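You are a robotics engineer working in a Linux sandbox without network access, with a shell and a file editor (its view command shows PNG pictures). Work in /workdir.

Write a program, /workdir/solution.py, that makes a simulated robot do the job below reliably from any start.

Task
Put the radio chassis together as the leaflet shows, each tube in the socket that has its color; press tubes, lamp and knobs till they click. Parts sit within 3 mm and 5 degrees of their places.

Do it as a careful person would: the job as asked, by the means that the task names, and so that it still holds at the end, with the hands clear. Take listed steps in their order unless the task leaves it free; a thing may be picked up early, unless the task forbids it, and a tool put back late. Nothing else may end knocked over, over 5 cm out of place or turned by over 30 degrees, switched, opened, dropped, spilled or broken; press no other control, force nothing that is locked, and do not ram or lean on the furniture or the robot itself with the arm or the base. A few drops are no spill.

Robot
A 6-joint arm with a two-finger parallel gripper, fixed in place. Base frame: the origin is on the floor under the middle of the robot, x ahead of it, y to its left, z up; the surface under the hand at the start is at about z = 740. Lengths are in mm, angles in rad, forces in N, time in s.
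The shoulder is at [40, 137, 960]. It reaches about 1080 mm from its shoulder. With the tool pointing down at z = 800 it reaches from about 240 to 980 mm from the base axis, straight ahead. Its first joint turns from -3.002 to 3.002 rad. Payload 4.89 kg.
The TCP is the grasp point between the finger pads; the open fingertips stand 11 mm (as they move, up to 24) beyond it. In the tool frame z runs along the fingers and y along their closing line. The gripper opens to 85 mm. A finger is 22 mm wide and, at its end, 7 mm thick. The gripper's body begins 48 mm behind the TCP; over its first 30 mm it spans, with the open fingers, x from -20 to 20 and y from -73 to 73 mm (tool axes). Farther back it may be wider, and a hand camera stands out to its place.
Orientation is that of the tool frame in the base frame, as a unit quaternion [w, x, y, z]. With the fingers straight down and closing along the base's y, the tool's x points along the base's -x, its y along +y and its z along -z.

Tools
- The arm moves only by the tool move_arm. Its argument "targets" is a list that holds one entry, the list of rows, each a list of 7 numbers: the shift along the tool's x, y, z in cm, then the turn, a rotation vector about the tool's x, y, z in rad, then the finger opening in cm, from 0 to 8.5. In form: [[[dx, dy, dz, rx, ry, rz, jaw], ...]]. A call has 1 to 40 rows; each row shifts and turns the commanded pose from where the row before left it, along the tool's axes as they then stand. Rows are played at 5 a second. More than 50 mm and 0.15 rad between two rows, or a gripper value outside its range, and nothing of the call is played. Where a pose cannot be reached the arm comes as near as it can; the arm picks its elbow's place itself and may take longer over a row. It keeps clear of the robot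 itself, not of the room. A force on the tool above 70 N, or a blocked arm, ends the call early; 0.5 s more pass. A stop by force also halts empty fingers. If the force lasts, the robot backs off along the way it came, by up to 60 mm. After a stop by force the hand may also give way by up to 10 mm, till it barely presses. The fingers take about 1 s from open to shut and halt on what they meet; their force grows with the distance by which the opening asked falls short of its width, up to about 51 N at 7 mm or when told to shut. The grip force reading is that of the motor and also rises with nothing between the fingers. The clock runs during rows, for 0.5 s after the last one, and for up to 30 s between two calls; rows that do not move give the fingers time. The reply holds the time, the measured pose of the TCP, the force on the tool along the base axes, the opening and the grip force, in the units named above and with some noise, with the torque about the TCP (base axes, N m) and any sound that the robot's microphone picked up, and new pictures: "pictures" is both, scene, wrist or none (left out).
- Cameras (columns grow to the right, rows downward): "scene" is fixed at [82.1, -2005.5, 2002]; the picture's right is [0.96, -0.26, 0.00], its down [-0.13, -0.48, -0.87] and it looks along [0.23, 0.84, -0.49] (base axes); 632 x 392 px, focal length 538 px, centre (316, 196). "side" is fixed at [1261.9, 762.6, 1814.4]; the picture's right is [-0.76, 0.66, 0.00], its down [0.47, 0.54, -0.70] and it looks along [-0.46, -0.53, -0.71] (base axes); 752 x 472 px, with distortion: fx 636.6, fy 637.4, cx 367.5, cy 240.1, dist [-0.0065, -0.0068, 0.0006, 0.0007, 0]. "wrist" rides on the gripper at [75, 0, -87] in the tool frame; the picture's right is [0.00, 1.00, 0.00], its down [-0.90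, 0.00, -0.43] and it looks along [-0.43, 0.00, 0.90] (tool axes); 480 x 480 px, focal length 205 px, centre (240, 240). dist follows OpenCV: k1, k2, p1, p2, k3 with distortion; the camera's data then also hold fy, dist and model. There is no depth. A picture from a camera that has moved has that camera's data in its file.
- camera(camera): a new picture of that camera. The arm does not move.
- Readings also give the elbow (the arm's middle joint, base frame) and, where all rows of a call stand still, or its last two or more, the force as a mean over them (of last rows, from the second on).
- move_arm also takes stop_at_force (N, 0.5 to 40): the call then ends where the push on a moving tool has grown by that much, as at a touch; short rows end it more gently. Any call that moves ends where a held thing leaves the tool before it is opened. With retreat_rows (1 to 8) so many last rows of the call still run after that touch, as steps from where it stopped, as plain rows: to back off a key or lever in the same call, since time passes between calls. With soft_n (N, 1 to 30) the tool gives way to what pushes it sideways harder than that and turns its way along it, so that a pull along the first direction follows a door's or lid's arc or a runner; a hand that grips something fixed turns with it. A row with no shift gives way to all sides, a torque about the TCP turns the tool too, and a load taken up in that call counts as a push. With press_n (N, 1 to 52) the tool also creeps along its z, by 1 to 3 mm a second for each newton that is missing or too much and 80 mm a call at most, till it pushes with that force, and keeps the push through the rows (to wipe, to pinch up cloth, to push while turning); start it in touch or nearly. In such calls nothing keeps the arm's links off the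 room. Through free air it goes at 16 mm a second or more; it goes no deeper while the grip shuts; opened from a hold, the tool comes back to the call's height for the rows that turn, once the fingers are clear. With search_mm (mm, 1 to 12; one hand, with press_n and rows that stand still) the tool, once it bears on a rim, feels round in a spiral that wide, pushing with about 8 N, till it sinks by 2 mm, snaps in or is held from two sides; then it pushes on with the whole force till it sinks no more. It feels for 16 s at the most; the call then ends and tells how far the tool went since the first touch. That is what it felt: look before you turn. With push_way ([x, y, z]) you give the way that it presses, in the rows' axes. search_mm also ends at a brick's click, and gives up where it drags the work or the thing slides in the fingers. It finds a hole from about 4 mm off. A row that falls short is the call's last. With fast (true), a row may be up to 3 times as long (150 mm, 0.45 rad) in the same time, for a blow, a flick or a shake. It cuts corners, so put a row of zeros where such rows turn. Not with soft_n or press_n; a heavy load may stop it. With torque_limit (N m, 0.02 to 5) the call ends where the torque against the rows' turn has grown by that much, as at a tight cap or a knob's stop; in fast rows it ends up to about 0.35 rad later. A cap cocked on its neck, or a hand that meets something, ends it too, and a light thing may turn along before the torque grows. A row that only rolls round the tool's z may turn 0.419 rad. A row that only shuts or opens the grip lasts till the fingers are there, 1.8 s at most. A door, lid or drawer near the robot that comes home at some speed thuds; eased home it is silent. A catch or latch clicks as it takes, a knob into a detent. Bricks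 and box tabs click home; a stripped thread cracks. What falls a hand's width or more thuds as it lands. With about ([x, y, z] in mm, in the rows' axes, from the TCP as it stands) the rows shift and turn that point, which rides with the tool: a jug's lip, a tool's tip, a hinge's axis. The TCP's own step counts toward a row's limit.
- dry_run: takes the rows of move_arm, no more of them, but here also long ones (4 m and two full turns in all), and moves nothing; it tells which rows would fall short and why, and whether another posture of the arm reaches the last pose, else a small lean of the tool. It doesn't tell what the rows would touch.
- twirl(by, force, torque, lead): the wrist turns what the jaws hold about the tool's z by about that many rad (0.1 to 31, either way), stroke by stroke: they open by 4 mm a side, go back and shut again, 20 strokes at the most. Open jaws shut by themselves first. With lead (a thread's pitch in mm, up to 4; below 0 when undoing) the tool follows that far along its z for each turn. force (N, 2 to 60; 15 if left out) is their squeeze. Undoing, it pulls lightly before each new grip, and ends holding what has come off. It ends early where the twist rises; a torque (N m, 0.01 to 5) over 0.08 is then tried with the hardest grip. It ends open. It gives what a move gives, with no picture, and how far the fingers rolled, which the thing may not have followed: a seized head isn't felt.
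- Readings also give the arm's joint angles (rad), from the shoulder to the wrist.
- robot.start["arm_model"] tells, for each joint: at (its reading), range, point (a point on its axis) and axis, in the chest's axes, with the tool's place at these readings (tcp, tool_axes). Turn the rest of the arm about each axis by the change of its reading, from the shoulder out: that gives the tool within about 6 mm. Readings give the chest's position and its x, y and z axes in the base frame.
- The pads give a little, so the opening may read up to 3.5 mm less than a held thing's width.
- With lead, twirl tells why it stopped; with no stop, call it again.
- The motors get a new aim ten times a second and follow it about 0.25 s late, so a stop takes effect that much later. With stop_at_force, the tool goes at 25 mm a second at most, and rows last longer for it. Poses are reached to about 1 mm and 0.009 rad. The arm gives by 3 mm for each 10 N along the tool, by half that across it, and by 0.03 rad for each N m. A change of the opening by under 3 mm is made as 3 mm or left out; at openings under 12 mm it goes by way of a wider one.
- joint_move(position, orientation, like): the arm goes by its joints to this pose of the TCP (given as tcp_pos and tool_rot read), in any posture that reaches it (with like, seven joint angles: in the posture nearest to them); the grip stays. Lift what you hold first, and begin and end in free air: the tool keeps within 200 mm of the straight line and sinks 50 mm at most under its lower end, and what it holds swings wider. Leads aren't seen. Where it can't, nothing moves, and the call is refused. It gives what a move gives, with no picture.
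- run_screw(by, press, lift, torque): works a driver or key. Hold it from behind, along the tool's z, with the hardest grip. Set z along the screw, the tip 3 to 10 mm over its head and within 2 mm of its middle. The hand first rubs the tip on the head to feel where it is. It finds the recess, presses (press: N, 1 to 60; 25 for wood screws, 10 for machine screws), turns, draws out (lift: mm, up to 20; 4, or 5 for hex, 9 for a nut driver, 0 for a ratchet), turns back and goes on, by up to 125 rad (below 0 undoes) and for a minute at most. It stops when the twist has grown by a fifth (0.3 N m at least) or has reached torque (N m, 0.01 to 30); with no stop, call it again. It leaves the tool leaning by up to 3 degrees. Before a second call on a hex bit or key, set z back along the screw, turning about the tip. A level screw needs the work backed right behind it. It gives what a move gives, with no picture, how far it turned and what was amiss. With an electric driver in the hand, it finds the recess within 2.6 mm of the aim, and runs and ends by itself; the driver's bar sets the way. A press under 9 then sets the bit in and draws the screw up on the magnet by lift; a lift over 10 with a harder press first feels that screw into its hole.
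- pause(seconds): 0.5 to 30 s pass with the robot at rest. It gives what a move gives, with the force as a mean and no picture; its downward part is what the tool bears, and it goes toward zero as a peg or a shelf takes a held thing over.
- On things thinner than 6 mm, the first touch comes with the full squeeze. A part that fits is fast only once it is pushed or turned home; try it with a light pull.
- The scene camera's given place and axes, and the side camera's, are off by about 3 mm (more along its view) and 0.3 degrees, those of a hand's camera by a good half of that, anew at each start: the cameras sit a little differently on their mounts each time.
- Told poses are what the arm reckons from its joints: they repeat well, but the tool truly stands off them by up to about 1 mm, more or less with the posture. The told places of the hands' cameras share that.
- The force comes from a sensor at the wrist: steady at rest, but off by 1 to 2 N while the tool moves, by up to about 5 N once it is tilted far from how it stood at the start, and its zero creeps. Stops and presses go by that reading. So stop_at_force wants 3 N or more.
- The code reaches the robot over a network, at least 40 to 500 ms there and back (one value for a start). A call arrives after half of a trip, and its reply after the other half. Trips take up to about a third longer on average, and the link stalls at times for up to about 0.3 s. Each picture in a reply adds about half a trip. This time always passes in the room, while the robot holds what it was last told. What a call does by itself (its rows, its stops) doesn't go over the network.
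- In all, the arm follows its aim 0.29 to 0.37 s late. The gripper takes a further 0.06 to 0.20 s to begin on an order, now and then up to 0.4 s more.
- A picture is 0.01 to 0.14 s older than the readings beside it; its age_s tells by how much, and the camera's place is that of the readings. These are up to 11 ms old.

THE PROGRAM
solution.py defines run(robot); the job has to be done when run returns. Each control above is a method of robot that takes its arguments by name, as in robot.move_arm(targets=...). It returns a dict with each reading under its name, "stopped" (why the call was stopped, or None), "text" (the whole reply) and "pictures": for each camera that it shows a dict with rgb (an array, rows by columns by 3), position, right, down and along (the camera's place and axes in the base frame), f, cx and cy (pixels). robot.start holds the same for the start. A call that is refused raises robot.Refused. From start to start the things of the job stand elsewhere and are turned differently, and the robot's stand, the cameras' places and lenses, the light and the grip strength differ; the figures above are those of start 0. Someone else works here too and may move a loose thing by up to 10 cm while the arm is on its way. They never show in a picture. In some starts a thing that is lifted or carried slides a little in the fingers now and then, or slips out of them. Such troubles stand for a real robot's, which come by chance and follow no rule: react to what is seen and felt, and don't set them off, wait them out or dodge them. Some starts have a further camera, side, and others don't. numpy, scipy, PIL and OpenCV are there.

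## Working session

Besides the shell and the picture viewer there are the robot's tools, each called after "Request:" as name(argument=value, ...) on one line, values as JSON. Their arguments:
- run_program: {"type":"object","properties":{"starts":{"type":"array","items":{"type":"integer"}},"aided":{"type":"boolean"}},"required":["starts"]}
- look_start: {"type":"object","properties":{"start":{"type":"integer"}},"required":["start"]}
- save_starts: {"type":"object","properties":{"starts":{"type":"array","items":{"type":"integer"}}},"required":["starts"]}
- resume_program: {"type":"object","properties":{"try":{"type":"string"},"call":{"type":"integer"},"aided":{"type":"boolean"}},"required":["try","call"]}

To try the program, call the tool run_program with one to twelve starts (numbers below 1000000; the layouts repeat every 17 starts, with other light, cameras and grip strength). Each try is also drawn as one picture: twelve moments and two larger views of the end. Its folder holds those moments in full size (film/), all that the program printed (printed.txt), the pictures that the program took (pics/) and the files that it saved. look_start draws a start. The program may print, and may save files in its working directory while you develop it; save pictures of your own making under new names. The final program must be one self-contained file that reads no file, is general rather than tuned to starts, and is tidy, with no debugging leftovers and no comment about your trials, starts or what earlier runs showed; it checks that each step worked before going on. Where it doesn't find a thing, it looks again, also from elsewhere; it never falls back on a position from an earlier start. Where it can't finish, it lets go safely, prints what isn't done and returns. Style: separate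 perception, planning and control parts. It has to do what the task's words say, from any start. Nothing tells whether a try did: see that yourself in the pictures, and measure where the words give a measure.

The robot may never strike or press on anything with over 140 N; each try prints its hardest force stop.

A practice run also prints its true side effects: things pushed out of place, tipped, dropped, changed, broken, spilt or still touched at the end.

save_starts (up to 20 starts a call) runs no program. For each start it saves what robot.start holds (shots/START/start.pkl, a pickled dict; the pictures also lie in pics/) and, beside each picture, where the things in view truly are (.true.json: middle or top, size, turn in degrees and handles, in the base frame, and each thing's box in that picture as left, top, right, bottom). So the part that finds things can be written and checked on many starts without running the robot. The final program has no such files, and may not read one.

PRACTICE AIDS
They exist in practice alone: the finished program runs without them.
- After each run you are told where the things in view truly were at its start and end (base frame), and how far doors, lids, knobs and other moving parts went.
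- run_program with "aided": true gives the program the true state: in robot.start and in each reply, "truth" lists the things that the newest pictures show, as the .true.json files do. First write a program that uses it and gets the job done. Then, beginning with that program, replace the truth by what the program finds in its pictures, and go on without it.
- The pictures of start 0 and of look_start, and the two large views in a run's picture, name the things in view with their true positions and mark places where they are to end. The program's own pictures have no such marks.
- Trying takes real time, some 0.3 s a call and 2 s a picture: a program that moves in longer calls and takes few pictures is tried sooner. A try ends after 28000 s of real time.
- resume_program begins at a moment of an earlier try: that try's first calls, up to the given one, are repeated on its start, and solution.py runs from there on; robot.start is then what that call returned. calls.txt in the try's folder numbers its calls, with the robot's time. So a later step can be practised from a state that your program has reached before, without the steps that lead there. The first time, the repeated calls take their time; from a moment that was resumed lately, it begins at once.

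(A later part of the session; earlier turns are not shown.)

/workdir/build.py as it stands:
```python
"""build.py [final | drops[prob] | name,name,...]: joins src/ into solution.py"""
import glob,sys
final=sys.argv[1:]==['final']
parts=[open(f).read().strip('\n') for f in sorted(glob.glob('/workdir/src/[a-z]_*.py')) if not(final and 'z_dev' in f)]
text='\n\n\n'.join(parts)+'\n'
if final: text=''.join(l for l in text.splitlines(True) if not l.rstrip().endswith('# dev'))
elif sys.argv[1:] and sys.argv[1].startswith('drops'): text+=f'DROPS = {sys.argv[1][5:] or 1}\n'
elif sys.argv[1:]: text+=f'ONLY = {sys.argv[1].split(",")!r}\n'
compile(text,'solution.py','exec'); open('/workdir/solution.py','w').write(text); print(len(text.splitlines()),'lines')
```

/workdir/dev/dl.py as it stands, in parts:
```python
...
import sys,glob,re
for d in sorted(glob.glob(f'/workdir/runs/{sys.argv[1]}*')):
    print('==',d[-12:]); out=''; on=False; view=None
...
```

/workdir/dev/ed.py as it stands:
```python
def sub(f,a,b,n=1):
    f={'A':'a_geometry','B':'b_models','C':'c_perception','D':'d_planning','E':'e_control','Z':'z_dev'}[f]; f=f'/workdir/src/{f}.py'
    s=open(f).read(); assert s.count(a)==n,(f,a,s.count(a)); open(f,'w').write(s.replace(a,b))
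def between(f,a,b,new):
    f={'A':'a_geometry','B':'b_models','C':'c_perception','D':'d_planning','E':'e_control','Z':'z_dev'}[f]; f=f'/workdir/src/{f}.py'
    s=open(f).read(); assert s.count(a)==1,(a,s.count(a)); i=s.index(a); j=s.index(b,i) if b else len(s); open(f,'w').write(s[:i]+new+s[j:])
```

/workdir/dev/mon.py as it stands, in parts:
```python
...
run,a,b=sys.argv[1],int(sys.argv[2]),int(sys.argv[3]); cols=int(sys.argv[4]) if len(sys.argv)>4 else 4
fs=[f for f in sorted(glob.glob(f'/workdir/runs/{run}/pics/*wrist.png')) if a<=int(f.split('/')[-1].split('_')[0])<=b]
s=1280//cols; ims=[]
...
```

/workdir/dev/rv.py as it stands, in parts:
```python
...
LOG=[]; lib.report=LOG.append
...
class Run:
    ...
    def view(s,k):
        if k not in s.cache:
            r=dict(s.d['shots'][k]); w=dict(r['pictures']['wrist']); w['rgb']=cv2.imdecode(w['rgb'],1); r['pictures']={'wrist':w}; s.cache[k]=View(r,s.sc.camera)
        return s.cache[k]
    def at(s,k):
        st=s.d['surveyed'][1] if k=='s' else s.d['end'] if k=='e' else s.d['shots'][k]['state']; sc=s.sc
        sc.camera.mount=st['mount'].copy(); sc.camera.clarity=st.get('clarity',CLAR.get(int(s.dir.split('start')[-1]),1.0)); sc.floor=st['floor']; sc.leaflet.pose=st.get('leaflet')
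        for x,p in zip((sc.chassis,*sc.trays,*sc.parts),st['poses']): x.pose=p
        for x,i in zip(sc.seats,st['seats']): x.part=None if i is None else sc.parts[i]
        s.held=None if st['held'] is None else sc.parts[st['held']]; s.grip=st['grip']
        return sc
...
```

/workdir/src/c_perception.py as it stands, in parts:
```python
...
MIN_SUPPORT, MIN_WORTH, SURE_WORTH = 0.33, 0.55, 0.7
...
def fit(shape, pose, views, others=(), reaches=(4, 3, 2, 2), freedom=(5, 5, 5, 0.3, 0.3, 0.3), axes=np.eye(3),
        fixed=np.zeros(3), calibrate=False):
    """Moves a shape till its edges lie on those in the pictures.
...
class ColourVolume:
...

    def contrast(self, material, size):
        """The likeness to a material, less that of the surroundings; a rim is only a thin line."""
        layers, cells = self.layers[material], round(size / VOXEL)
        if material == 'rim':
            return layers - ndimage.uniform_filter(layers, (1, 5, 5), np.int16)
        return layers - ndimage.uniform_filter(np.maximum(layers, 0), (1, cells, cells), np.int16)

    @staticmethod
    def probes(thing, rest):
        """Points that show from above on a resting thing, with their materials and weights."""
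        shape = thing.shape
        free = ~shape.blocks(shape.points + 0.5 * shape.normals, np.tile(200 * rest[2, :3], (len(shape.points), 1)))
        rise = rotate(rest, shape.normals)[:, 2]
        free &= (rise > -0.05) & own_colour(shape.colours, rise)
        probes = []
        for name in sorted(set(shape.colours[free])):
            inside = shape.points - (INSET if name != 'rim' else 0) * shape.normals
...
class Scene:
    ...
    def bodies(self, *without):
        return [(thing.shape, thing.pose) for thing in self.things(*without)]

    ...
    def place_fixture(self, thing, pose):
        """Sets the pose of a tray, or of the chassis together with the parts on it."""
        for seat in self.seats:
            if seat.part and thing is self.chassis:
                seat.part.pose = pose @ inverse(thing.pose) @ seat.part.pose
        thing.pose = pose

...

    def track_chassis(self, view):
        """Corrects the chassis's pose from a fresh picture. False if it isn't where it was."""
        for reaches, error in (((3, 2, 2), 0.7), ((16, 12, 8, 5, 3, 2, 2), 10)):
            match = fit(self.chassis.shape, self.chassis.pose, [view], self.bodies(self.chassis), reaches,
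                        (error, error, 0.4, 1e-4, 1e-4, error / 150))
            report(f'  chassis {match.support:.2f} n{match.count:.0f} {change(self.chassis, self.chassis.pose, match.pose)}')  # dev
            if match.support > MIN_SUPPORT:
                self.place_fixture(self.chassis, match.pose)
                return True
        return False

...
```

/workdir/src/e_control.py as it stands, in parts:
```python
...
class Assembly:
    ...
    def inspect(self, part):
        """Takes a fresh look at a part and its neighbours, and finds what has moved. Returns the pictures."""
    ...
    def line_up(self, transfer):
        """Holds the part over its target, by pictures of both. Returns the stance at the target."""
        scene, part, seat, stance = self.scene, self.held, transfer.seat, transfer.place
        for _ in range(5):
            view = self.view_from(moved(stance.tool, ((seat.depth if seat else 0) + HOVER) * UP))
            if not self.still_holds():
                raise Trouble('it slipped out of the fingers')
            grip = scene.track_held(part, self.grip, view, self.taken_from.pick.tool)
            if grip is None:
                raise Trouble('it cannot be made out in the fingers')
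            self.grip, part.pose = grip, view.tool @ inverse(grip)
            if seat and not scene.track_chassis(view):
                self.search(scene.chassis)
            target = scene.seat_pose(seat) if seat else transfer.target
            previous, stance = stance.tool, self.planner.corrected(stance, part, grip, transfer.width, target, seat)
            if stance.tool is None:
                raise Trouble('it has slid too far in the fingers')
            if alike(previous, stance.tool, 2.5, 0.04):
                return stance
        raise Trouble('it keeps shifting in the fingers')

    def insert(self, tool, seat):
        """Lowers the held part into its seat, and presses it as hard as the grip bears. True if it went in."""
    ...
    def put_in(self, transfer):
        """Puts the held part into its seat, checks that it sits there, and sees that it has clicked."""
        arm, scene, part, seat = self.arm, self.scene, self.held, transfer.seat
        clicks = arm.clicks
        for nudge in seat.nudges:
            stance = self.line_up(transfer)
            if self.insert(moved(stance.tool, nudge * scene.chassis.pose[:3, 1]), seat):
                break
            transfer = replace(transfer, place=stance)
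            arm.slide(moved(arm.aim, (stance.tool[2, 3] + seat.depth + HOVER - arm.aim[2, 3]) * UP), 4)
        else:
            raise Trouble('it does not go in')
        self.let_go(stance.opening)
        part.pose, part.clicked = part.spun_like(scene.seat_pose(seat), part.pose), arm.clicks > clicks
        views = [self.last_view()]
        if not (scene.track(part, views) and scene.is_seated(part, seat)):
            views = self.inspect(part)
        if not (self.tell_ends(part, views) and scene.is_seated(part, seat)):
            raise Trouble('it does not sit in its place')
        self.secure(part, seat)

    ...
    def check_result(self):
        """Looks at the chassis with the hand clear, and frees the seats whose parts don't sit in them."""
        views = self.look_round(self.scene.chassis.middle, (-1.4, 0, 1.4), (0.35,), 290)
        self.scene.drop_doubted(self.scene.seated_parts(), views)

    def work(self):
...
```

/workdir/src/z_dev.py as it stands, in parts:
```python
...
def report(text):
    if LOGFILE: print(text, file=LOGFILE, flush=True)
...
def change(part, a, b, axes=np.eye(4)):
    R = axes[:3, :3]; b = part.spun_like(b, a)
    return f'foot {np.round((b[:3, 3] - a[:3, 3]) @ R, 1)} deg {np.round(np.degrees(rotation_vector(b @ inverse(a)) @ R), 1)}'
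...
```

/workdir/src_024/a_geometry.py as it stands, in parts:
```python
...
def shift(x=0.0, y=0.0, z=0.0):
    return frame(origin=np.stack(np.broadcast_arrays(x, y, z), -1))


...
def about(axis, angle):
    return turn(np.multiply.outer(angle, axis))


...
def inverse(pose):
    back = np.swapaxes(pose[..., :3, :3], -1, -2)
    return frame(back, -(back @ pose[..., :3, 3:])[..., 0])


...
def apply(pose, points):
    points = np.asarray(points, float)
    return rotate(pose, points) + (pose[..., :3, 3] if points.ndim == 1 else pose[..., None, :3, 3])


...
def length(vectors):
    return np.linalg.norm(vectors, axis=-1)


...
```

View /workdir/v.png

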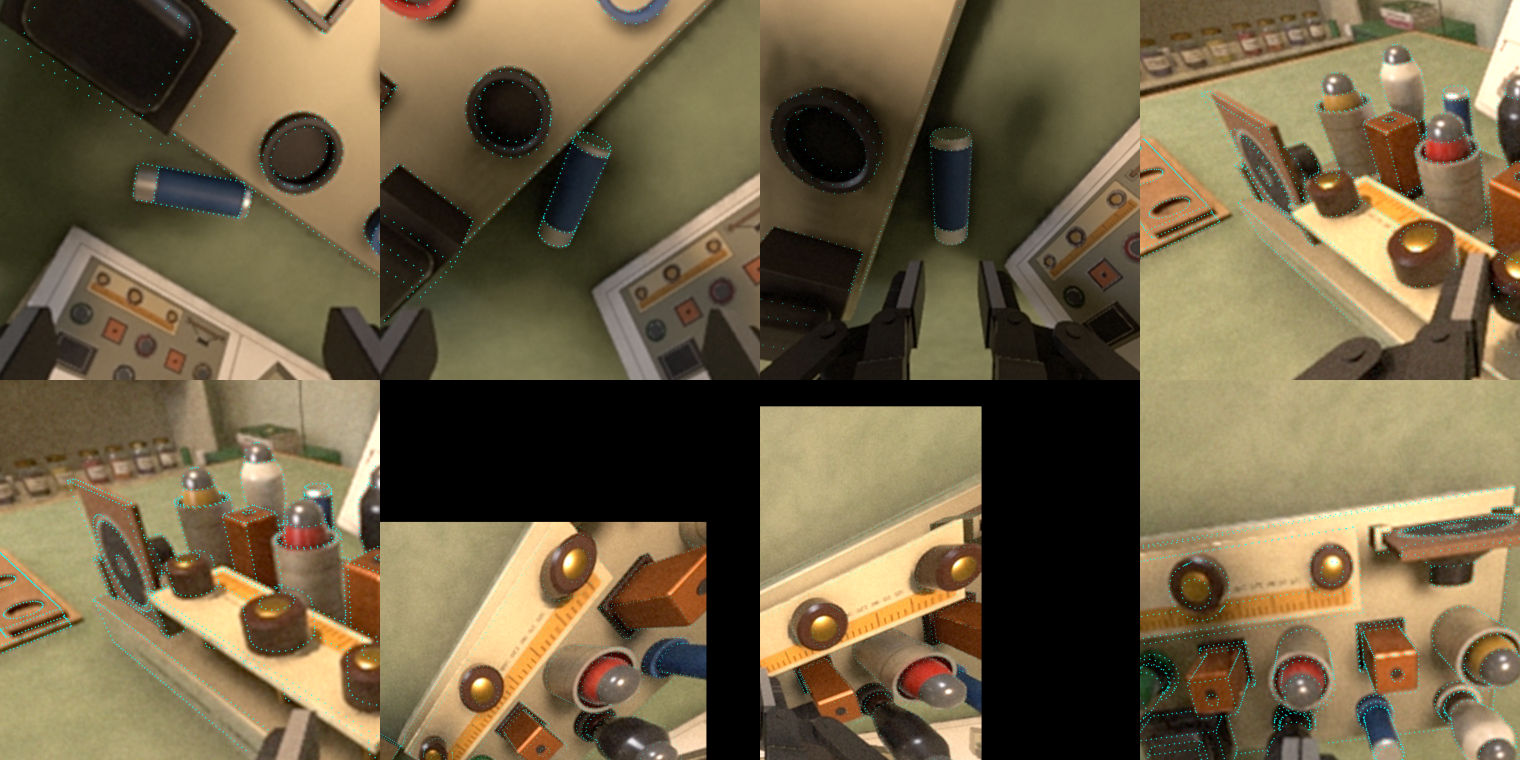

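```bash
cd /workdir && cat > /tmp/e5.py <<'EOF'
import sys
sys.path.insert(0,'dev')
from ed import *
s=open('src/c_perception.py').read(); i=s.index('    def track_chassis'); j=s.index('    @staticmethod\n    def track_held')
s=s[:i]+'''    def track_chassis(self, views):
        """Corrects the chassis's pose from fresh pictures; a shift has to show clearly. False if it is far off."""
        near, wide = (fit(self.chassis.shape, self.chassis.pose, views, self.bodies(self.chassis), reaches,
                          (error, error, 0.4, 1e-4, 1e-4, error / 150))
                      for reaches, error in (((3, 2, 2), 0.7), ((16, 12, 8, 5, 3, 2, 2), 10)))
        match = wide if wide.support > near.support + 0.06 else near
        report(f'  chassis {near.support:.2f} {wide.support:.2f} n{match.count:.0f} {change(self.chassis, self.chassis.pose, match.pose)}')  # dev
        if match.support > MIN_SUPPORT:
            self.place_fixture(self.chassis, match.pose)
        return match.support > MIN_SUPPORT

'''+s[j:]
open('src/c_perception.py','w').write(s)
sub('E','scene.track_chassis(view):','scene.track_chassis([view]):')
sub('E','''            views = self.inspect(part)
        if not (self.tell_ends''','''            views = self.inspect(part)
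            scene.track_chassis(views)
        if not (self.tell_ends''')
sub('E','''(0.35,), 290)
''','''(0.35,), 290)
        self.scene.track_chassis(views)
''')
EOF
python /tmp/e5.py; cd dev; cat > t75.py <<'EOF'
"""chassis tracking in line-up pictures, unshifted and with a shifted belief"""
from rv import *
import re
def err(sc,a,b):
    P=np.array([s.place for s in sc.seats],float); return length(apply(a,P)-apply(b,P)).max()
rng=np.random.default_rng(0); A=[];B=[]
for name in sys.argv[1:]:
    r=Run(name); ks=[]; k=0
    for l in open(r.dir+'/log.txt'):
        if l.strip().startswith('view '): k=int(l.split()[1])
        if re.match(r'  chassis \d',l): ks.append(k)
    for k in ks[::2]:
        if k+1>=r.n: continue
        v=r.view(k); true=r.at(k+1).chassis.pose
        sc=r.at(k); 
        if r.held: r.held.pose=v.tool@inverse(r.grip)
        sc.track_chassis([v]); n,w=map(float,LOG[-1].split()[1:3]); A.append((n,w,err(sc,true,sc.chassis.pose)))
        if A[-1][2]>1: print(name,k,LOG[-1])
        sc.place_fixture(sc.chassis,true@shift(*rng.normal(0,2,2))@about(Z,rng.normal(0,0.015))); e0=err(sc,true,sc.chassis.pose)
        ok=sc.track_chassis([v]); B.append((e0,err(sc,true,sc.chassis.pose),ok)); r.cache.pop(k)
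        if B[-1][1]>2.5: print('  shifted',name,k,'%.1f>%.1f'%B[-1][:2],LOG[-1])
A=np.array(A);B=np.array(B); print(len(A),'wide-near',np.percentile(A[:,1]-A[:,0],[1,50,90,99,100]),'err',np.percentile(A[:,2],[50,99,100])); print('shifted',np.percentile(B[:,0],[10,50,90]),'->',np.percentile(B[:,1],[50,90,98,100]),B[:,2].mean())
r=Run('027_start3025')
for ks in ((254,255),(259,),(263,264,265)):
    sc=r.at(ks[-1]); sc.track_chassis([r.view(k) for k in ks]); print(ks,LOG[-1],sc.chassis.middle)
EOF
time python t75.py $(cd ../runs; ls -d 019* 020* 023* 027_start11 027_start3010)
```

```text
  shifted 020_start513 121 3.4>3.2   chassis 0.34 0.40 n361 foot [-0.2  0.3 -0. ] deg [ 0.  -0.  -0.1]
  shifted 020_start517 104 3.0>3.0   chassis 0.39 0.39 n360 foot [0.3 0.2 0.1] deg [-0.  -0.   0.1]
020_start518 148   chassis 0.57 0.63 n575 foot [ 1.2 -0.5  0. ] deg [-0.   0.   0.3]
  shifted 020_start522 85 2.7>3.8   chassis 0.34 0.48 n328 foot [-3.9  0.9  0. ] deg [ 0.  -0.  -0.6]
  shifted 023_start11 114 3.0>2.6   chassis 0.32 0.39 n350 foot [-0.2  2.3 -0. ] deg [ 0.   0.  -0.1]
027_start11 41   chassis 0.45 0.51 n359 foot [ 0.5 -2.3 -0.1] deg [-0.  -0.  -0.1]
027_start3010 257   chassis 0.52 0.62 n373 foot [-1.6 -0.4 -0. ] deg [-0.   0.  -0.3]
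132 wide-near [-0.13  0.    0.03  0.09  0.23] err [0.   1.86 2.32]
shifted [2.2  3.65 6.07] -> [0.25 1.12 2.73 3.8 ] 1.0
(254, 255)   chassis 0.37 0.57 n1153 foot [-3.5 -1.   0.1] deg [-0.  -0.  -1.1] [ 947.29 -123.41  786.37]
(259,)   chassis 0.37 0.72 n323 foot [-3.  -0.7 -0. ] deg [-0.  -0.  -1.1] [ 947.82 -123.14  786.28]
(263, 264, 265)   chassis 0.40 0.54 n1922 foot [-3.6 -0.7  0. ] deg [-0.   0.  -1.2] [ 947.15 -123.22  786.31]
real	0m34.715s
user	0m34.111s
sys	0m0.797s
```

```bash
cd /workdir && python - <<'EOF'
import sys
sys.path.insert(0,'dev')
from ed import *
sub('C','match = wide if wide.support > near.support + 0.06 else near','match = near if near.support > max(wide.support - 0.12 / len(views), MIN_SUPPORT) else wide')
EOF
cd dev; python t75.py $(cd ../runs; ls -d 019* 020* 023* 027_start11 027_start3010) | tail -6; cat > t76.py <<'EOF'
"""chassis tracking in the closing pictures"""
from rv import *
for name in sys.argv[1:]:
    r=Run(name); sc=r.at(r.n-1); sc.track_chassis([r.view(k) for k in range(r.n-3,r.n)]); print(name,LOG[-1])
EOF
python t76.py $(cd ../runs; ls -d 019* 020* 023* 027*); grep -nE 'FELT' ../runs/0{19,20,23,27}*/log.txt | cut -c1-120
```

```text
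  shifted 027_start11 66 3.0>2.6   chassis 0.38 0.48 n557 foot [ 0.2 -0.2  0. ] deg [-0. -0. -0.]
132 wide-near [-0.13  0.    0.03  0.09  0.23] err [0.   0.03 0.67]
shifted [2.2  3.65 6.07] -> [0.3  1.64 2.73 3.8 ] 1.0
(254, 255)   chassis 0.37 0.57 n1153 foot [-3.5 -1.   0.1] deg [-0.  -0.  -1.1] [ 947.29 -123.41  786.37]
(259,)   chassis 0.37 0.72 n323 foot [-3.  -0.7 -0. ] deg [-0.  -0.  -1.1] [ 947.82 -123.14  786.28]
(263, 264, 265)   chassis 0.40 0.54 n1922 foot [-3.6 -0.7  0. ] deg [-0.   0.  -1.2] [ 947.15 -123.22  786.31]
019_start413   chassis 0.57 0.57 n2126 foot [0.4 0.2 0.1] deg [ 0.   0.  -0.1]
019_start417   chassis 0.56 0.56 n2137 foot [ 0.5 -0.1  0.1] deg [-0. -0. -0.]
019_start419   chassis 0.54 0.54 n1841 foot [0.5 0.2 0.1] deg [-0.  0. -0.]
019_start424   chassis 0.55 0.55 n1945 foot [0.2 0.1 0.1] deg [ 0.  -0.  -0.1]
020_start513   chassis 0.55 0.55 n1749 foot [0.2 0.  0. ] deg [0.  0.  0.1]
020_start517   chassis 0.57 0.57 n1767 foot [ 0.5 -0.3  0. ] deg [-0. -0. -0.]
020_start518   chassis 0.55 0.58 n295 foot [-0.4 -0.  -0. ] deg [ 0.   0.  -0.2]
020_start522   chassis 0.59 0.59 n1794 foot [0.3 0.3 0. ] deg [ 0. -0.  0.]
023_start11   chassis 0.54 0.54 n1865 foot [ 0.5 -0.2 -0. ] deg [-0. -0.  0.]
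023_start2015   chassis 0.56 0.57 n1875 foot [ 0.6 -0.1  0. ] deg [-0. -0.  0.]
023_start2019   chassis 0.55 0.56 n1683 foot [ 0.5 -0.  -0. ] deg [-0. -0.  0.]
023_start518   chassis 0.54 0.55 n1677 foot [ 0.5 -0.   0. ] deg [-0.  -0.  -0.1]
027_start11   chassis 0.55 0.55 n1851 foot [-0.4 -0.2  0. ] deg [-0.  0.  0.]
027_start3010   chassis 0.56 0.57 n1746 foot [0.7 0.1 0. ] deg [-0. -0.  0.]
027_start3013   chassis 0.53 0.54 n1825 foot [ 0.9 -0.2  0. ] deg [-0. -0.  0.]
027_start3025   chassis 0.42 0.54 n1936 foot [-3.5 -0.7  0. ] deg [-0.   0.  -1.2]
../runs/019_start413/log.txt:867:  FELT shield [ 0.29 -0.67 -0.38]
../runs/019_start413/log.txt:1007:  FELT lamp [-3.75  0.66 -2.22]
../runs/019_start413/log.txt:1140:  FELT small knob [-1.03 -0.11  0.35]
../runs/019_start417/log.txt:565:  FELT coil can [ 0.14  2.77 -1.39]
../runs/019_start417/log.txt:972:  FELT shield [-0.21 -0.6  -1.42]
../runs/019_start419/log.txt:826:  FELT red tube [ 1.22 -0.72 -0.28]
../runs/019_start419/log.txt:961:  FELT shield [ 0.11  0.27 -0.17]
../runs/019_start419/log.txt:1047:  FELT lamp [-1.95  0.12  0.29]
../runs/019_start424/log.txt:430:  FELT black tube [-0.33  0.39 -0.5 ]
../runs/019_start424/log.txt:520:  FELT white tube [0.48 0.59 0.9 ]
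../runs/019_start424/log.txt:679:  FELT red tube [-1.89 -0.54  3.28]
../runs/019_start424/log.txt:723:  FELT gold tube [-4.92  5.94  1.79]
../runs/019_start424/log.txt:807:  FELT shield [-0.31 -0.18  0.02]
../runs/019_start424/log.txt:929:  FELT shield [-0.79  0.55 -0.54]
../runs/020_start513/log.txt:708:  FELT small knob [ 0.42 -0.24 -0.67]
../runs/020_start518/log.txt:498:  FELT red tube [ 1.4  -0.26 -1.75]
../runs/020_start522/log.txt:205:  FELT black tube [-2.82 -1.01  1.23]
../runs/020_start522/log.txt:450:  FELT shield [ 1.81  1.   -0.79]
../runs/020_start522/log.txt:481:  FELT shield [ 2.98  1.36 -1.48]
../runs/023_start11/log.txt:247:  FELT black tube [-2.66  0.29  0.08]
../runs/023_start11/log.txt:289:  FELT white tube [-2.59 -0.71  1.43]
../runs/023_start11/log.txt:332:  FELT green tube [1.4  2.58 0.39]
../runs/023_start11/log.txt:640:  FELT small knob [ 2.23 -0.34 -3.04]
../runs/023_start11/log.txt:706:  FELT large knob [ 2.29 -0.16 -1.54]
../runs/023_start2015/log.txt:419:  FELT gold tube [-2.61  0.29  1.18]
../runs/023_start2015/log.txt:540:  FELT lamp [ 0.37  1.03 -1.74]
../runs/023_start2015/log.txt:621:  FELT small knob [ 1.7  -0.37 -1.14]
../runs/023_start2019/log.txt:220:  FELT coil can [ 0.2  -0.82 -0.62]
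../runs/023_start2019/log.txt:540:  FELT lamp [ 0.82  0.41 -0.82]
../runs/023_start518/log.txt:128:  FELT capacitor [-2.58 -0.36  0.7 ]
../runs/023_start518/log.txt:340:  FELT white tube [-1.61  0.3   0.07]
../runs/023_start518/log.txt:587:  FELT lamp [ 4.46  0.42 -1.95]
../runs/027_start11/log.txt:427:  FELT white tube [1.33 1.85 0.94]
../runs/027_start11/log.txt:673:  FELT gold tube [-1.56  0.26  0.32]
../runs/027_start3010/log.txt:561:  FELT white tube [-2.42 -0.64  0.91]
../runs/027_start3010/log.txt:722:  FELT gold tube [-2.61 -0.24  1.28]
../runs/027_start3010/log.txt:915:  FELT lamp [ 0.53  3.18 -1.2 ]
../runs/027_start3013/log.txt:745:  FELT shield [-1.04 -1.08 -0.3 ]
../runs/027_start3013/log.txt:1099:  FELT small knob [ 1.59 -0.4  -0.86]
../runs/027_start3025/log.txt:885:  FELT lamp [ 4.94  0.18 -2.37]
../runs/027_start3025/log.txt:1209:  FELT small knob [ 0.53  0.98 -2.8 ]
../runs/027_start3025/log.txt:1256:  FELT small knob [-3.55 -0.85 -1.68]
../runs/027_start3025/log.txt:1297:  FELT small knob [-3.35  0.35 -1.34]
```

```bash
cd /workdir && cat > dev/tidy.sh <<'EOF'
cd /workdir; awk 'length>120{print FILENAME": "FNR": "length}' solution.py; grep -nE 'report|trace|keep\(|skip|dump|plan_note|describe|change\(|# dev|open\(|pickle|truth' solution.py; python - <<'PY'
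import ast,re,builtins
src=open('/workdir/solution.py').read(); t=ast.parse(src); defs=[n.name for n in ast.walk(t) if isinstance(n,(ast.FunctionDef,ast.ClassDef))]
for n in t.body:
    if isinstance(n,ast.Assign): defs+=[x.id for x in ast.walk(n.targets[0]) if isinstance(x,ast.Name)]
    if isinstance(n,(ast.Import,ast.ImportFrom)): defs+=[a.asname or a.name for a in n.names]
print('unused',[d for d in sorted(set(defs)) if len(re.findall(r'\b'+d+r'\b',src))<2])
stores={n.id for n in ast.walk(t) if isinstance(n,ast.Name) and isinstance(n.ctx,ast.Store)}|set(defs)|{a.arg for a in ast.walk(t) if isinstance(a,ast.arg)}|{n.name for n in ast.walk(t) if isinstance(n,ast.ExceptHandler)}
print('undefined',{n.id for n in ast.walk(t) if isinstance(n,ast.Name) and n.id not in stores and not hasattr(builtins,n.id)})
PY
EOF
python build.py final; bash dev/tidy.sh; rm -rf src_028; cp -r src src_028; cp solution.py final_028.py; diff final_024.py solution.py
```

```text
2164 lines
unused ['run']
undefined set()
461a462,472
> @dataclass
> class Mark:
>     """A spot in the middle of a part's upper end, which tells that end from the lower one.
> 
>     Its colour less that of a ring of this radius round it, weighted with `contrast`, comes to over `bar`.
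>     """
>     radius: float
>     contrast: tuple
>     bar: float
> 
> 
479a491
>     mark: Mark = None
500a513,516
>     def flipped(self, pose):
>         """`pose`, turned end for end."""
>         return pose @ shift(z=2 * self.shape.middle[2]) @ about(Y, np.pi)
> 
563c579,580
<                  pinches(28, x=(-9, 0, 9), z=range(4, 60, 13)) + pinches(60, x=(-9, 0, 9), z=[30], closing=ALONG_Z))
---
>                  pinches(28, x=(-9, 0, 9), z=range(4, 60, 13)) + pinches(60, x=(-9, 0, 9), z=[30], closing=ALONG_Z),
>                  mark=Mark(8.5, (-1, 0.3, -0.6), 0.22))
585c602,603
<                  pinches(2 * radius, z=(3, 8, 13)) + pinches(17.3, x=(0, radius - 5), z=[8.7], closing=ALONG_Z))
---
>                  pinches(2 * radius, z=(3, 8, 13)) + pinches(17.3, x=(0, radius - 5), z=[8.7], closing=ALONG_Z),
>                  mark=Mark(0.75 * radius, (0, -1, 0.4), 0.15))
1155a1174
>         Unless the best fit stands upright, it is tried end for end as well.
1159,1164c1178,1185
<         for pose in proposals:
<             near = self.nearest_views(views, apply(pose, part.shape.middle), 5)
<             match = fit(part.shape, pose, near, self.bodies(), (10, 7, 5, 3, 2, 2), (6, 6, 6, 0.25, 0.25, 0.25))
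<             worth = self.rate(part, match, near) - (0.6, 0.45, 0.15, 0.05, 0, 0)[len(near)]
<             if worth > best and not self.floats(part, match.pose) and not self.overlaps(part, match.pose):
<                 best, found = worth, match.pose
---
>         for _ in range(2):
>             for pose in proposals:
>                 near = self.nearest_views(views, apply(pose, part.shape.middle), 5)
>                 match = fit(part.shape, pose, near, self.bodies(), (10, 7, 5, 3, 2, 2), (6, 6, 6, 0.25, 0.25, 0.25))
>                 worth = self.rate(part, match, near) - (0.6, 0.45, 0.15, 0.05, 0, 0)[len(near)]
>                 if worth > best and not self.floats(part, match.pose) and not self.overlaps(part, match.pose):
>                     best, found = worth, match.pose
>             proposals = [] if found is None or found[2, 2] > 0.7 else part.flipped(found) @ shift(z=(-5, 0, 5))
1250,1258c1271,1279
<     def track_chassis(self, view):
<         """Corrects the chassis's pose from a fresh picture. False if it isn't where it was."""
<         for reaches, error in (((3, 2, 2), 0.7), ((16, 12, 8, 5, 3, 2, 2), 10)):
<             match = fit(self.chassis.shape, self.chassis.pose, [view], self.bodies(self.chassis), reaches,
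<                         (error, error, 0.4, 1e-4, 1e-4, error / 150))
<             if match.support > MIN_SUPPORT:
<                 self.place_fixture(self.chassis, match.pose)
<                 return True
<         return False
---
>     def track_chassis(self, views):
>         """Corrects the chassis's pose from fresh pictures; a shift has to show clearly. False if it is far off."""
>         near, wide = (fit(self.chassis.shape, self.chassis.pose, views, self.bodies(self.chassis), reaches,
>                           (error, error, 0.4, 1e-4, 1e-4, error / 150))
>                       for reaches, error in (((3, 2, 2), 0.7), ((16, 12, 8, 5, 3, 2, 2), 10)))
>         match = near if near.support > max(wide.support - 0.12 / len(views), MIN_SUPPORT) else wide
>         if match.support > MIN_SUPPORT:
>             self.place_fixture(self.chassis, match.pose)
>         return match.support > MIN_SUPPORT
1291,1297c1312,1317
<     def turn_dot_up(self, can, views):
<         """Makes the can's pose point to its end with the dark dot. False if the pictures don't tell."""
<         vote = 0.0
<         for (sign, z), view in product(((1, 60.5), (-1, -0.5)), views):
<             spot, around = (apply(can.pose, radius * circle(radius, 1) + z * Z) for radius in (1.5, 8.5))
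<             facing = sign * dot(can.pose[:3, 2], unit(view.pose[:3, 3] - spot[0]))
<             if facing > 0.35 and view.sees(spot, self.bodies(can)).all():
---
>     def turn_mark_up(self, part, views):
>         """Makes a part's pose point to its marked end. False if the pictures don't tell."""
>         mark, top, vote = part.mark, 2 * part.shape.middle[2] * Z, 0.0
>         for (sign, pose), view in product(((1, part.pose), (-1, part.flipped(part.pose))), views):
>             spot, around = (apply(pose, radius * circle(radius, 1) + top) for radius in (1.5, mark.radius))
>             if dot(pose[:3, 2], unit(view.pose[:3, 3] - spot[0])) > 0.35 and view.sees(spot, self.bodies(part)).all():
1299c1319
<                 vote += sign * ((outer - inner) @ (1, -0.3, 0.6) - 0.22)
---
>                 vote += sign * ((inner - outer) @ mark.contrast - mark.bar)
1301c1321,1322
<             can.pose = can.pose @ shift(z=60) @ about(Y, np.pi)
---
>             part.pose = part.flipped(part.pose)
>             self.track(part, views)
1897,1898c1918,1919
<     def find_dot(self, can, views):
<         """Settles which end of a can has the dot, looking at its ends if need be."""
---
>     def tell_ends(self, part, views):
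>         """Settles which end of a marked part is the upper one, looking at its ends if need be. False if it can't."""
1900,1905c1921,1925
<             if self.scene.turn_dot_up(can, views):
<                 return
<             heading = np.arctan2(*(-sign * can.pose[1::-1, 2]))
<             views = self.look_from([self.planner.viewpoint(can.middle, heading, 0.7, 200)])
<         if not self.scene.turn_dot_up(can, views):
<             raise Trouble('its dot is not to be seen')
---
>             if part.mark is None or self.scene.turn_mark_up(part, views):
>                 return True
>             heading = np.arctan2(*(-sign * part.pose[1::-1, 2]))
>             views = self.look_from([self.planner.viewpoint(part.middle, heading, 0.7, 200)])
>         return self.scene.turn_mark_up(part, views)
1954c1974
<             if seat and not scene.track_chassis(view):
---
>             if seat and not scene.track_chassis([view]):
2027,2029c2047,2048
<         if part.name == 'coil can':
<             scene.turn_dot_up(part, views)
<         if not scene.is_seated(part, seat):
---
>             scene.track_chassis(views)
>         if not (self.tell_ends(part, views) and scene.is_seated(part, seat)):
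2075,2077c2094,2095
<             if part.name == 'coil can':
<                 self.find_dot(part, views)
<             if scene.is_seated(part, seat):
---
>             told = self.tell_ends(part, views)
>             if told and scene.is_seated(part, seat):
2079c2097
<             transfer = self.planner.next_transfer(part, seat)
---
>             transfer = self.planner.next_transfer(part, seat) if told else None
2091c2109
<         """After trouble: puts down what is held, lifts the hand, and looks for what has slipped out of it."""
---
>         """After trouble: puts down what is held, lifts the hand, and finds that part afresh."""
2102a2121
>         if part:
2105c2124
<         if part and part.pose is None:
---
>         if part:
2117a2137
>         self.scene.track_chassis(views)
```

Request:
run_program(starts=[4015,4019,4020,4021])

```text
start 4015: the program ran to its end; ended at 1215 s after 325 calls; force stops 0; side effects: none; picture: runs/028_start4015/film.png
truly, at the start (base frame, mm): radio chassis middle [804.0, -167.0, 785.0], turned -90.0 degrees; tube shield middle [489.0, 160.0, 772.0], turned 31.0 degrees; coil can middle [524.0, -520.0, 776.0], turned -143.0 degrees; tube shield middle [517.0, 84.0, 775.0], turned -100.0 degrees; coil can middle [568.0, -302.0, 754.0], turned -13.0 degrees; filter capacitor middle [580.0, 28.0, 779.0], turned -62.0 degrees; radio speaker middle [625.0, -266.0, 757.0], turned 0.0 degrees; dial plate middle [610.0, -455.0, 760.0], turned -90.0 degrees; gold radio tube middle [615.0, 135.0, 785.0], turned -90.0 degrees; red radio tube middle [685.0, 213.0, 785.0], turned -90.0 degrees; green radio tube middle [744.0, 183.0, 753.0], turned 15.0 degrees; white radio tube middle [820.0,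 77.0, 758.0], turned 177.0 degrees; black radio tube middle [615.0, 213.0, 791.0], turned -90.0 degrees; dial lamp middle [678.0, 270.0, 747.0], turned 91.0 degrees; small radio knob middle [680.0, -574.0, 754.0], turned 31.0 degrees; large tuning knob middle [498.0, -439.0, 753.0], turned -103.0 degrees
truly, at the end (base frame, mm): radio chassis middle [804.0, -168.0, 785.0], turned -90.0 degrees; tube shield middle [809.0, -51.0, 809.0], turned 14.0 degrees; coil can middle [808.0, -230.0, 810.0], turned -90.0 degrees; tube shield middle [809.0, -169.0, 809.0], turned -122.0 degrees; coil can middle [808.0, -110.0, 810.0], turned 0.0 degrees; filter capacitor middle [867.0, -118.0, 813.0], turned -72.0 degrees; radio speaker middle [747.0, -70.0, 821.0], turned -90.0 degrees; dial plate middle [746.0, -214.0, 816.0], turned -90.0 degrees; gold radio tube middle [809.0, -50.0, 821.0], turned -92.0 degrees; red radio tube middle [808.0, -170.0, 821.0], turned -142.0 degrees; green radio tube middle [808.0, -290.0, 815.0], turned 170.0 degrees; white radio tube middle [867.0, -50.0, 825.0], turned -139.0 degrees; black radio tube middle [866.0, -186.0, 827.0], turned -113.0 degrees; small radio knob middle [741.0, -143.0, 829.0], turned 42.0 degrees; large tuning knob middle [741.0, -221.0, 829.0], turned -124.0 degrees; small radio knob middle [741.0, -283.0, 829.0], turned 13.0 degrees
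The radio is put together.

start 4019: the program ran to its end; ended at 1398 s after 387 calls; force stops 0; side effects: none; picture: runs/028_start4019/film.png
truly, at the start (base frame, mm): radio chassis middle [899.0, -116.0, 785.0], turned -91.0 degrees; tube shield middle [647.0, 266.0, 775.0], turned -81.0 degrees; coil can middle [782.0, -433.0, 776.0], turned -90.0 degrees; tube shield middle [613.0, 136.0, 775.0], turned 140.0 degrees; coil can middle [801.0, -481.0, 776.0], turned -96.0 degrees; filter capacitor middle [838.0, 141.0, 773.0], turned 128.0 degrees; radio speaker middle [786.0, -347.0, 788.0], turned -90.0 degrees; dial plate middle [710.0, -405.0, 760.0], turned -90.0 degrees; gold radio tube middle [674.0, 203.0, 760.0], turned 4.0 degrees; red radio tube middle [785.0, 263.0, 785.0], turned -90.0 degrees; green radio tube middle [785.0, 107.0, 779.0], turned -90.0 degrees; white radio tube middle [868.0, 203.0, 758.0], turned -54.0 degrees; black radio tube middle [715.0, 263.0, 791.0], turned -90.0 degrees; dial lamp middle [665.0, 73.0, 753.0], turned 102.0 degrees; small radio knob middle [598.0, -402.0, 753.0], turned -173.0 degrees; large tuning knob middle [594.0, -343.0, 753.0], turned -24.0 degrees
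truly, at the end (base frame, mm): radio chassis middle [899.0, -116.0, 785.0], turned -91.0 degrees; tube shield middle [903.0, -119.0, 809.0], turned 53.0 degrees; coil can middle [901.0, -178.0, 810.0], turned -1.0 degrees; tube shield middle [906.0, 3.0, 809.0], turned 119.0 degrees; coil can middle [904.0, -58.0, 810.0], turned -91.0 degrees; filter capacitor middle [962.0, -68.0, 813.0], turned 15.0 degrees; radio speaker middle [844.0, -17.0, 821.0], turned -91.0 degrees; dial plate middle [840.0, -160.0, 816.0], turned -92.0 degrees; gold radio tube middle [906.0, 2.0, 821.0], turned -110.0 degrees; red radio tube middle [903.0, -118.0, 821.0], turned -100.0 degrees; green radio tube middle [900.0, -238.0, 815.0], turned -140.0 degrees; white radio tube middle [964.0, 1.0, 825.0], turned -33.0 degrees; black radio tube middle [960.0, -135.0, 827.0], turned 117.0 degrees; small radio knob middle [836.0, -90.0, 829.0], turned 146.0 degrees; large tuning knob middle [835.0, -168.0, 829.0], turned -43.0 degrees; small radio knob middle [833.0, -230.0, 829.0], turned -11.0 degrees
shield: the arm stopped on its way
The radio is put together.

start 4020: the program ran to its end; ended at 1517 s after 409 calls; force stops 0; side effects: none; picture: runs/028_start4020/film.png
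truly, at the start (base frame, mm): radio chassis middle [847.0, -2.0, 785.0], turned -92.0 degrees; tube shield middle [590.0, 378.0, 775.0], turned -44.0 degrees; coil can middle [743.0, -344.0, 776.0], turned -72.0 degrees; tube shield middle [558.0, 169.0, 772.0], turned -109.0 degrees; coil can middle [534.0, -462.0, 754.0], turned -179.0 degrees; filter capacitor middle [665.0, 207.0, 779.0], turned -90.0 degrees; radio speaker middle [736.0, -247.0, 788.0], turned -90.0 degrees; dial plate middle [660.0, -305.0, 760.0], turned -90.0 degrees; gold radio tube middle [665.0, 285.0, 785.0], turned -90.0 degrees; red radio tube middle [797.0, 240.0, 755.0], turned 7.0 degrees; green radio tube middle [602.0, 235.0, 759.0], turned -92.0 degrees; white radio tube middle [863.0, 323.0, 758.0], turned 179.0 degrees; black radio tube middle [869.0, 434.0, 759.0], turned -148.0 degrees; dial lamp middle [549.0, 277.0, 749.0], turned -120.0 degrees; small radio knob middle [575.0, -362.0, 755.0], turned -107.0 degrees; large tuning knob middle [668.0, -178.0, 752.0], turned 18.0 degrees
truly, at the end (base frame, mm): radio chassis middle [847.0, -2.0, 785.0], turned -92.0 degrees; tube shield middle [852.0, -4.0, 809.0], turned -72.0 degrees; coil can middle [849.0, -64.0, 810.0], turned -1.0 degrees; tube shield middle [856.0, 115.0, 809.0], turned -109.0 degrees; coil can middle [853.0, 55.0, 810.0], turned -92.0 degrees; filter capacitor middle [911.0, 46.0, 813.0], turned -106.0 degrees; radio speaker middle [793.0, 98.0, 821.0], turned -92.0 degrees; dial plate middle [788.0, -47.0, 816.0], turned -92.0 degrees; gold radio tube middle [855.0, 115.0, 821.0], turned -103.0 degrees; red radio tube middle [851.0, -5.0, 821.0], turned -100.0 degrees; green radio tube middle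 [848.0, -124.0, 815.0], turned 117.0 degrees; white radio tube middle [913.0, 114.0, 825.0], turned -132.0 degrees; black radio tube middle [909.0, -22.0, 827.0], turned 32.0 degrees; dial lamp middle [791.0, -13.0, 795.0], turned 116.0 degrees; small radio knob middle [781.0, -116.0, 829.0], turned -74.0 degrees; large tuning knob middle [783.0, -54.0, 829.0], turned 96.0 degrees
The radio is put together.

start 4021: the program ran to its end; ended at 1683 s after 419 calls; force stops 0; side effects: none; picture: runs/028_start4021/film.png
truly, at the start (base frame, mm): radio chassis middle [939.0, -59.0, 785.0], turned -87.0 degrees; tube shield middle [688.0, 347.0, 775.0], turned 157.0 degrees; coil can middle [832.0, -383.0, 776.0], turned -90.0 degrees; tube shield middle [690.0, 160.0, 775.0], turned -90.0 degrees; coil can middle [832.0, -445.0, 776.0], turned -90.0 degrees; filter capacitor middle [802.0, 179.0, 779.0], turned -147.0 degrees; radio speaker middle [836.0, -297.0, 788.0], turned -90.0 degrees; dial plate middle [760.0, -355.0, 760.0], turned -90.0 degrees; gold radio tube middle [898.0, 315.0, 755.0], turned 18.0 degrees; red radio tube middle [941.0, 132.0, 755.0], turned 144.0 degrees; green radio tube middle [924.0, 201.0, 753.0], turned 126.0 degrees; white radio tube middle [835.0, 235.0, 789.0], turned -90.0 degrees; black radio tube middle [765.0, 313.0, 791.0], turned -90.0 degrees; small radio knob middle [656.0, -465.0, 755.0], turned -7.0 degrees; large tuning knob middle [646.0, -346.0, 753.0], turned -103.0 degrees; small radio knob middle [700.0, -231.0, 753.0], turned 129.0 degrees
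truly, at the end (base frame, mm): radio chassis middle [939.0, -59.0, 785.0], turned -87.0 degrees; tube shield middle [943.0, -60.0, 809.0], turned 116.0 degrees; coil can middle [946.0, -121.0, 810.0], turned 3.0 degrees; tube shield middle [937.0, 59.0, 809.0], turned 138.0 degrees; coil can middle [940.0, -1.0, 810.0], turned -87.0 degrees; filter capacitor middle [999.0, -5.0, 813.0], turned 109.0 degrees; radio speaker middle [877.0, 35.0, 821.0], turned -87.0 degrees; dial plate middle [884.0, -108.0, 816.0], turned -87.0 degrees; gold radio tube middle [937.0, 59.0, 821.0], turned 168.0 degrees; red radio tube middle [944.0, -60.0, 821.0], turned -107.0 degrees; green radio tube middle [950.0, -180.0, 815.0], turned 46.0 degrees; white radio tube middle [995.0, 63.0, 825.0], turned -91.0 degrees; black radio tube middle [1002.0, -73.0, 827.0], turned -114.0 degrees; small radio knob middle [875.0, -38.0, 829.0], turned 108.0 degrees; large tuning knob middle [880.0, -116.0, 829.0], turned -122.0 degrees; small radio knob middle [883.0, -178.0, 829.0], turned -168.0 degrees
capacitor: the arm stopped on its way
lamp: the fingers met something
small knob: the arm stopped on its way
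small knob: the arm stopped on its way
small knob: the arm stopped on its way
The radio is put together.
```

```bash
cd /workdir && cat > dev/ends.py <<'EOF'
"""ends.py run-prefix: the three closing pictures of each run, round the chassis"""
import sys,glob,cv2,numpy as np
rows=[]
for d in sorted(glob.glob(f'/workdir/runs/{sys.argv[1]}*')):
    ims=[cv2.resize(cv2.imread(f)[60:320,90:390],(480,416),interpolation=cv2.INTER_CUBIC) for f in sorted(glob.glob(d+'/pics/*wrist.png'))[-3:]]
    im=(255*(np.hstack(ims)/255)**0.7).astype(np.uint8); cv2.putText(im,d.split('start')[-1],(4,22),0,0.8,(0,255,255),2); rows.append(im)
cv2.imwrite('/workdir/v2.png',np.vstack(rows))
EOF
python dev/ends.py 028; ls runs/028_start4021/pics | grep wrist.png | sed 's/_wrist.png//' | tr '\n' ' '
```

```text
000 001 002 004 005 007 008 010 011 013 014 016 018 019 021 023 025 026 028 029 031 032 034 035 037 039 040 042 043 045 046 048 050 052 057 061 062 064 065 066 068 069 072 077 078 079 081 088 089 090 093 098 102 103 105 107 112 116 117 119 121 125 136 137 139 141 145 156 166 167 170 171 175 176 180 181 182 184 189 190 199 201 202 204 208 210 220 221 222 223 225 226 231 232 244 245 246 248 252 258 259 260 262 266 272 273 274 277 281 282 283 284 285 286 287 288 290 292 296 297 309 310 311 313 317 321 322 324 326 330 334 335 336 338 343 346 347 348 349 350 351 352 354 359 362 363 364 365 366 367 368 370 375 385 395 396 398 403 406 407 408 409 410 411 412 414 418 420 423 424 425 426 427 429 433 434 445 456 457 459 463 472 473 474 475 
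```

View /workdir/v2.png

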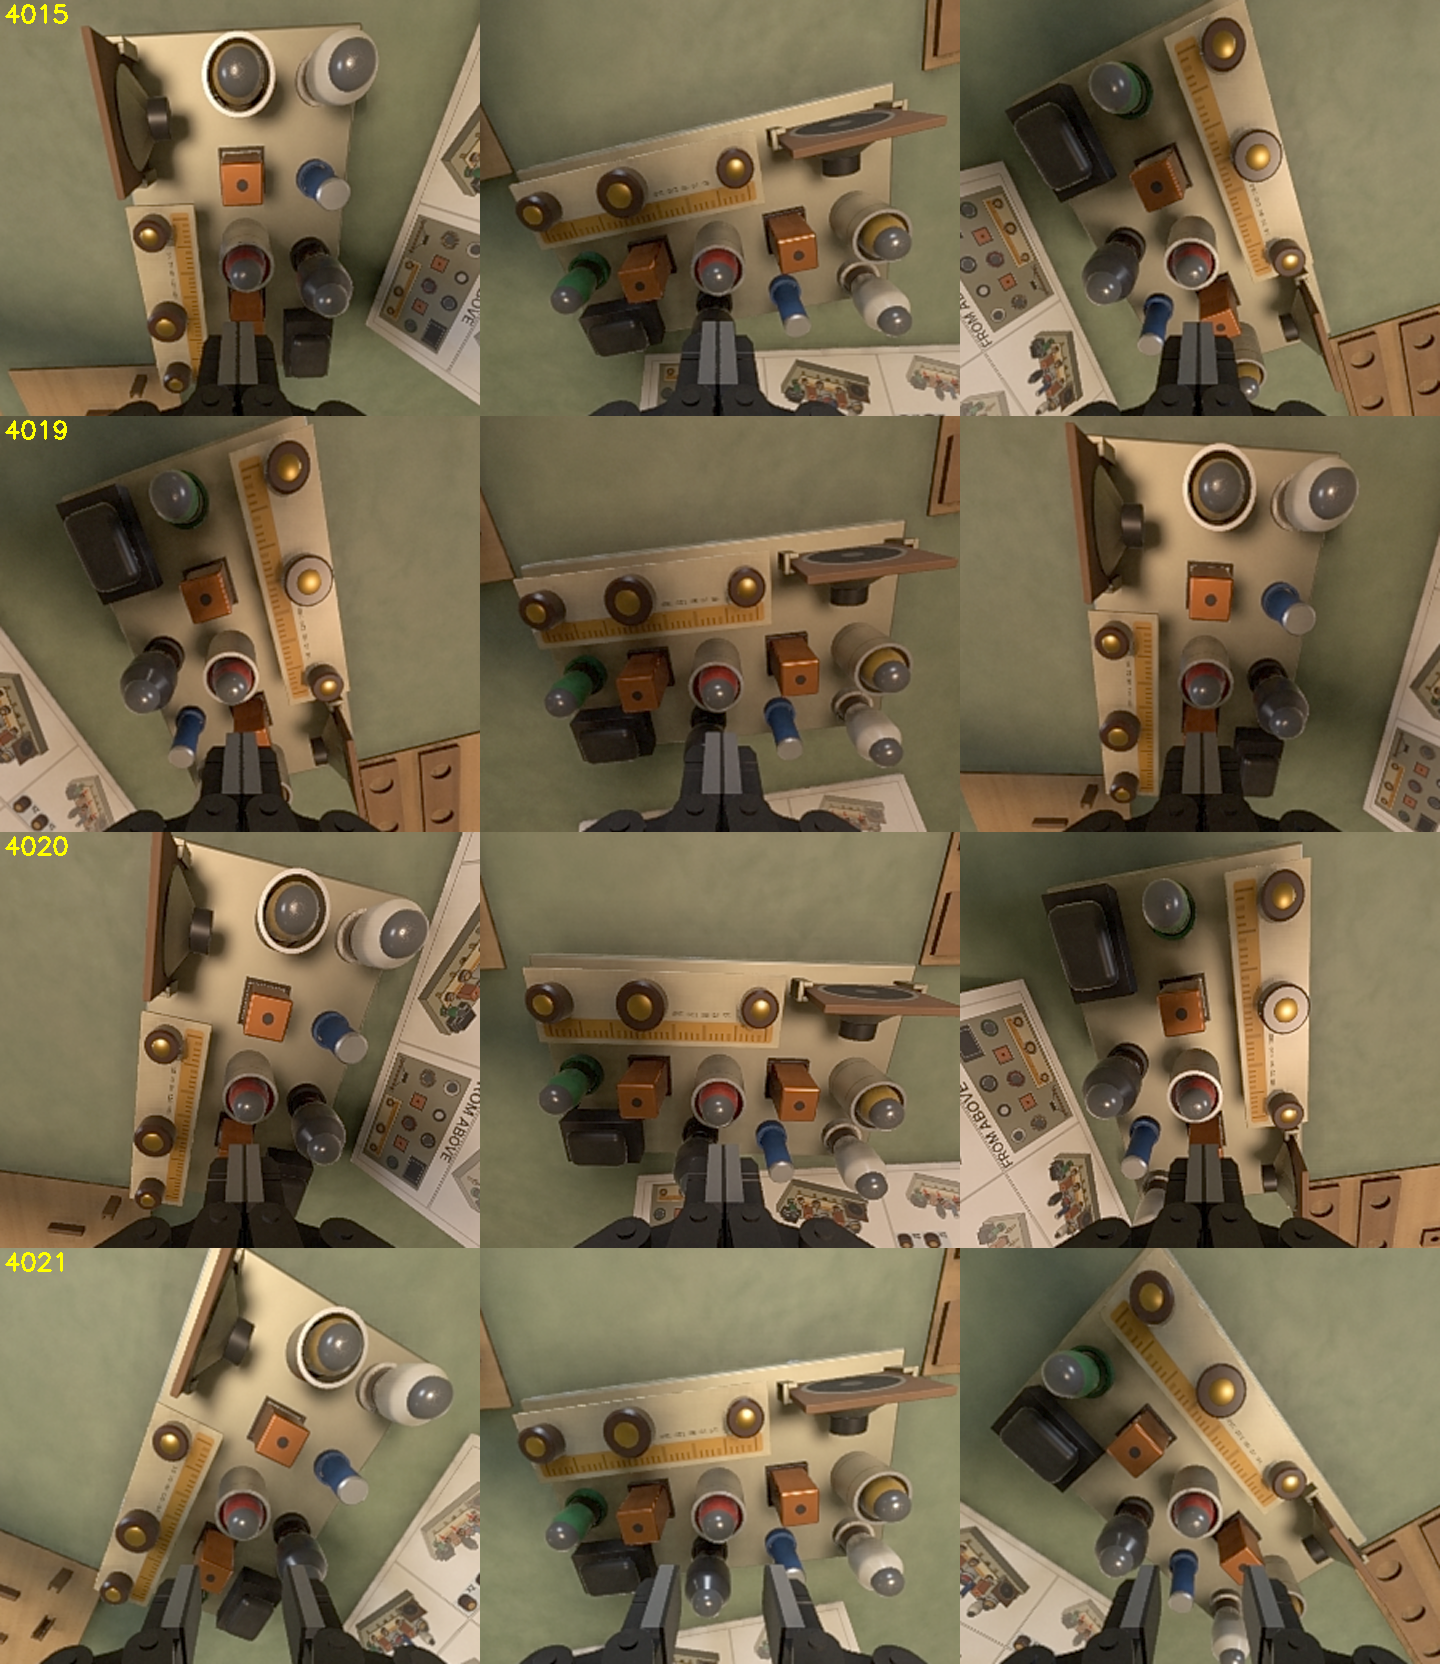

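```bash
cd /workdir && cat > dev/pick.py <<'EOF'
"""pick.py cols run:k,k ...: chosen wrist pictures"""
import sys,glob,cv2,numpy as np
cols=int(sys.argv[1]); s=1440//cols; ims=[]
for a in sys.argv[2:]:
    run,ks=a.split(':')
    for k in ks.split(','):
        im=cv2.imread(glob.glob(f'/workdir/runs/*{run}/pics/{int(k):03d}_wrist.png')[-1])[40:400,60:420]
        im=(255*(cv2.resize(im,(s,s),interpolation=cv2.INTER_AREA)/255)**0.7).astype(np.uint8); cv2.putText(im,f'{run[-4:]} {k}',(4,16),0,0.5,(0,255,255),1); ims.append(im)
while len(ims)%cols: ims.append(np.zeros((s,s,3),np.uint8))
cv2.imwrite('/workdir/v.png',np.vstack([np.hstack(ims[i:i+cols]) for i in range(0,len(ims),cols)]))
EOF
python dev/pick.py 6 4021:52,57,61,62,68,69,277,281,282,288,292,297,309,322,334,338,343,346,354,359,362,370,375,398,403,406,414,418,420,423
```

```text
(no output)
```

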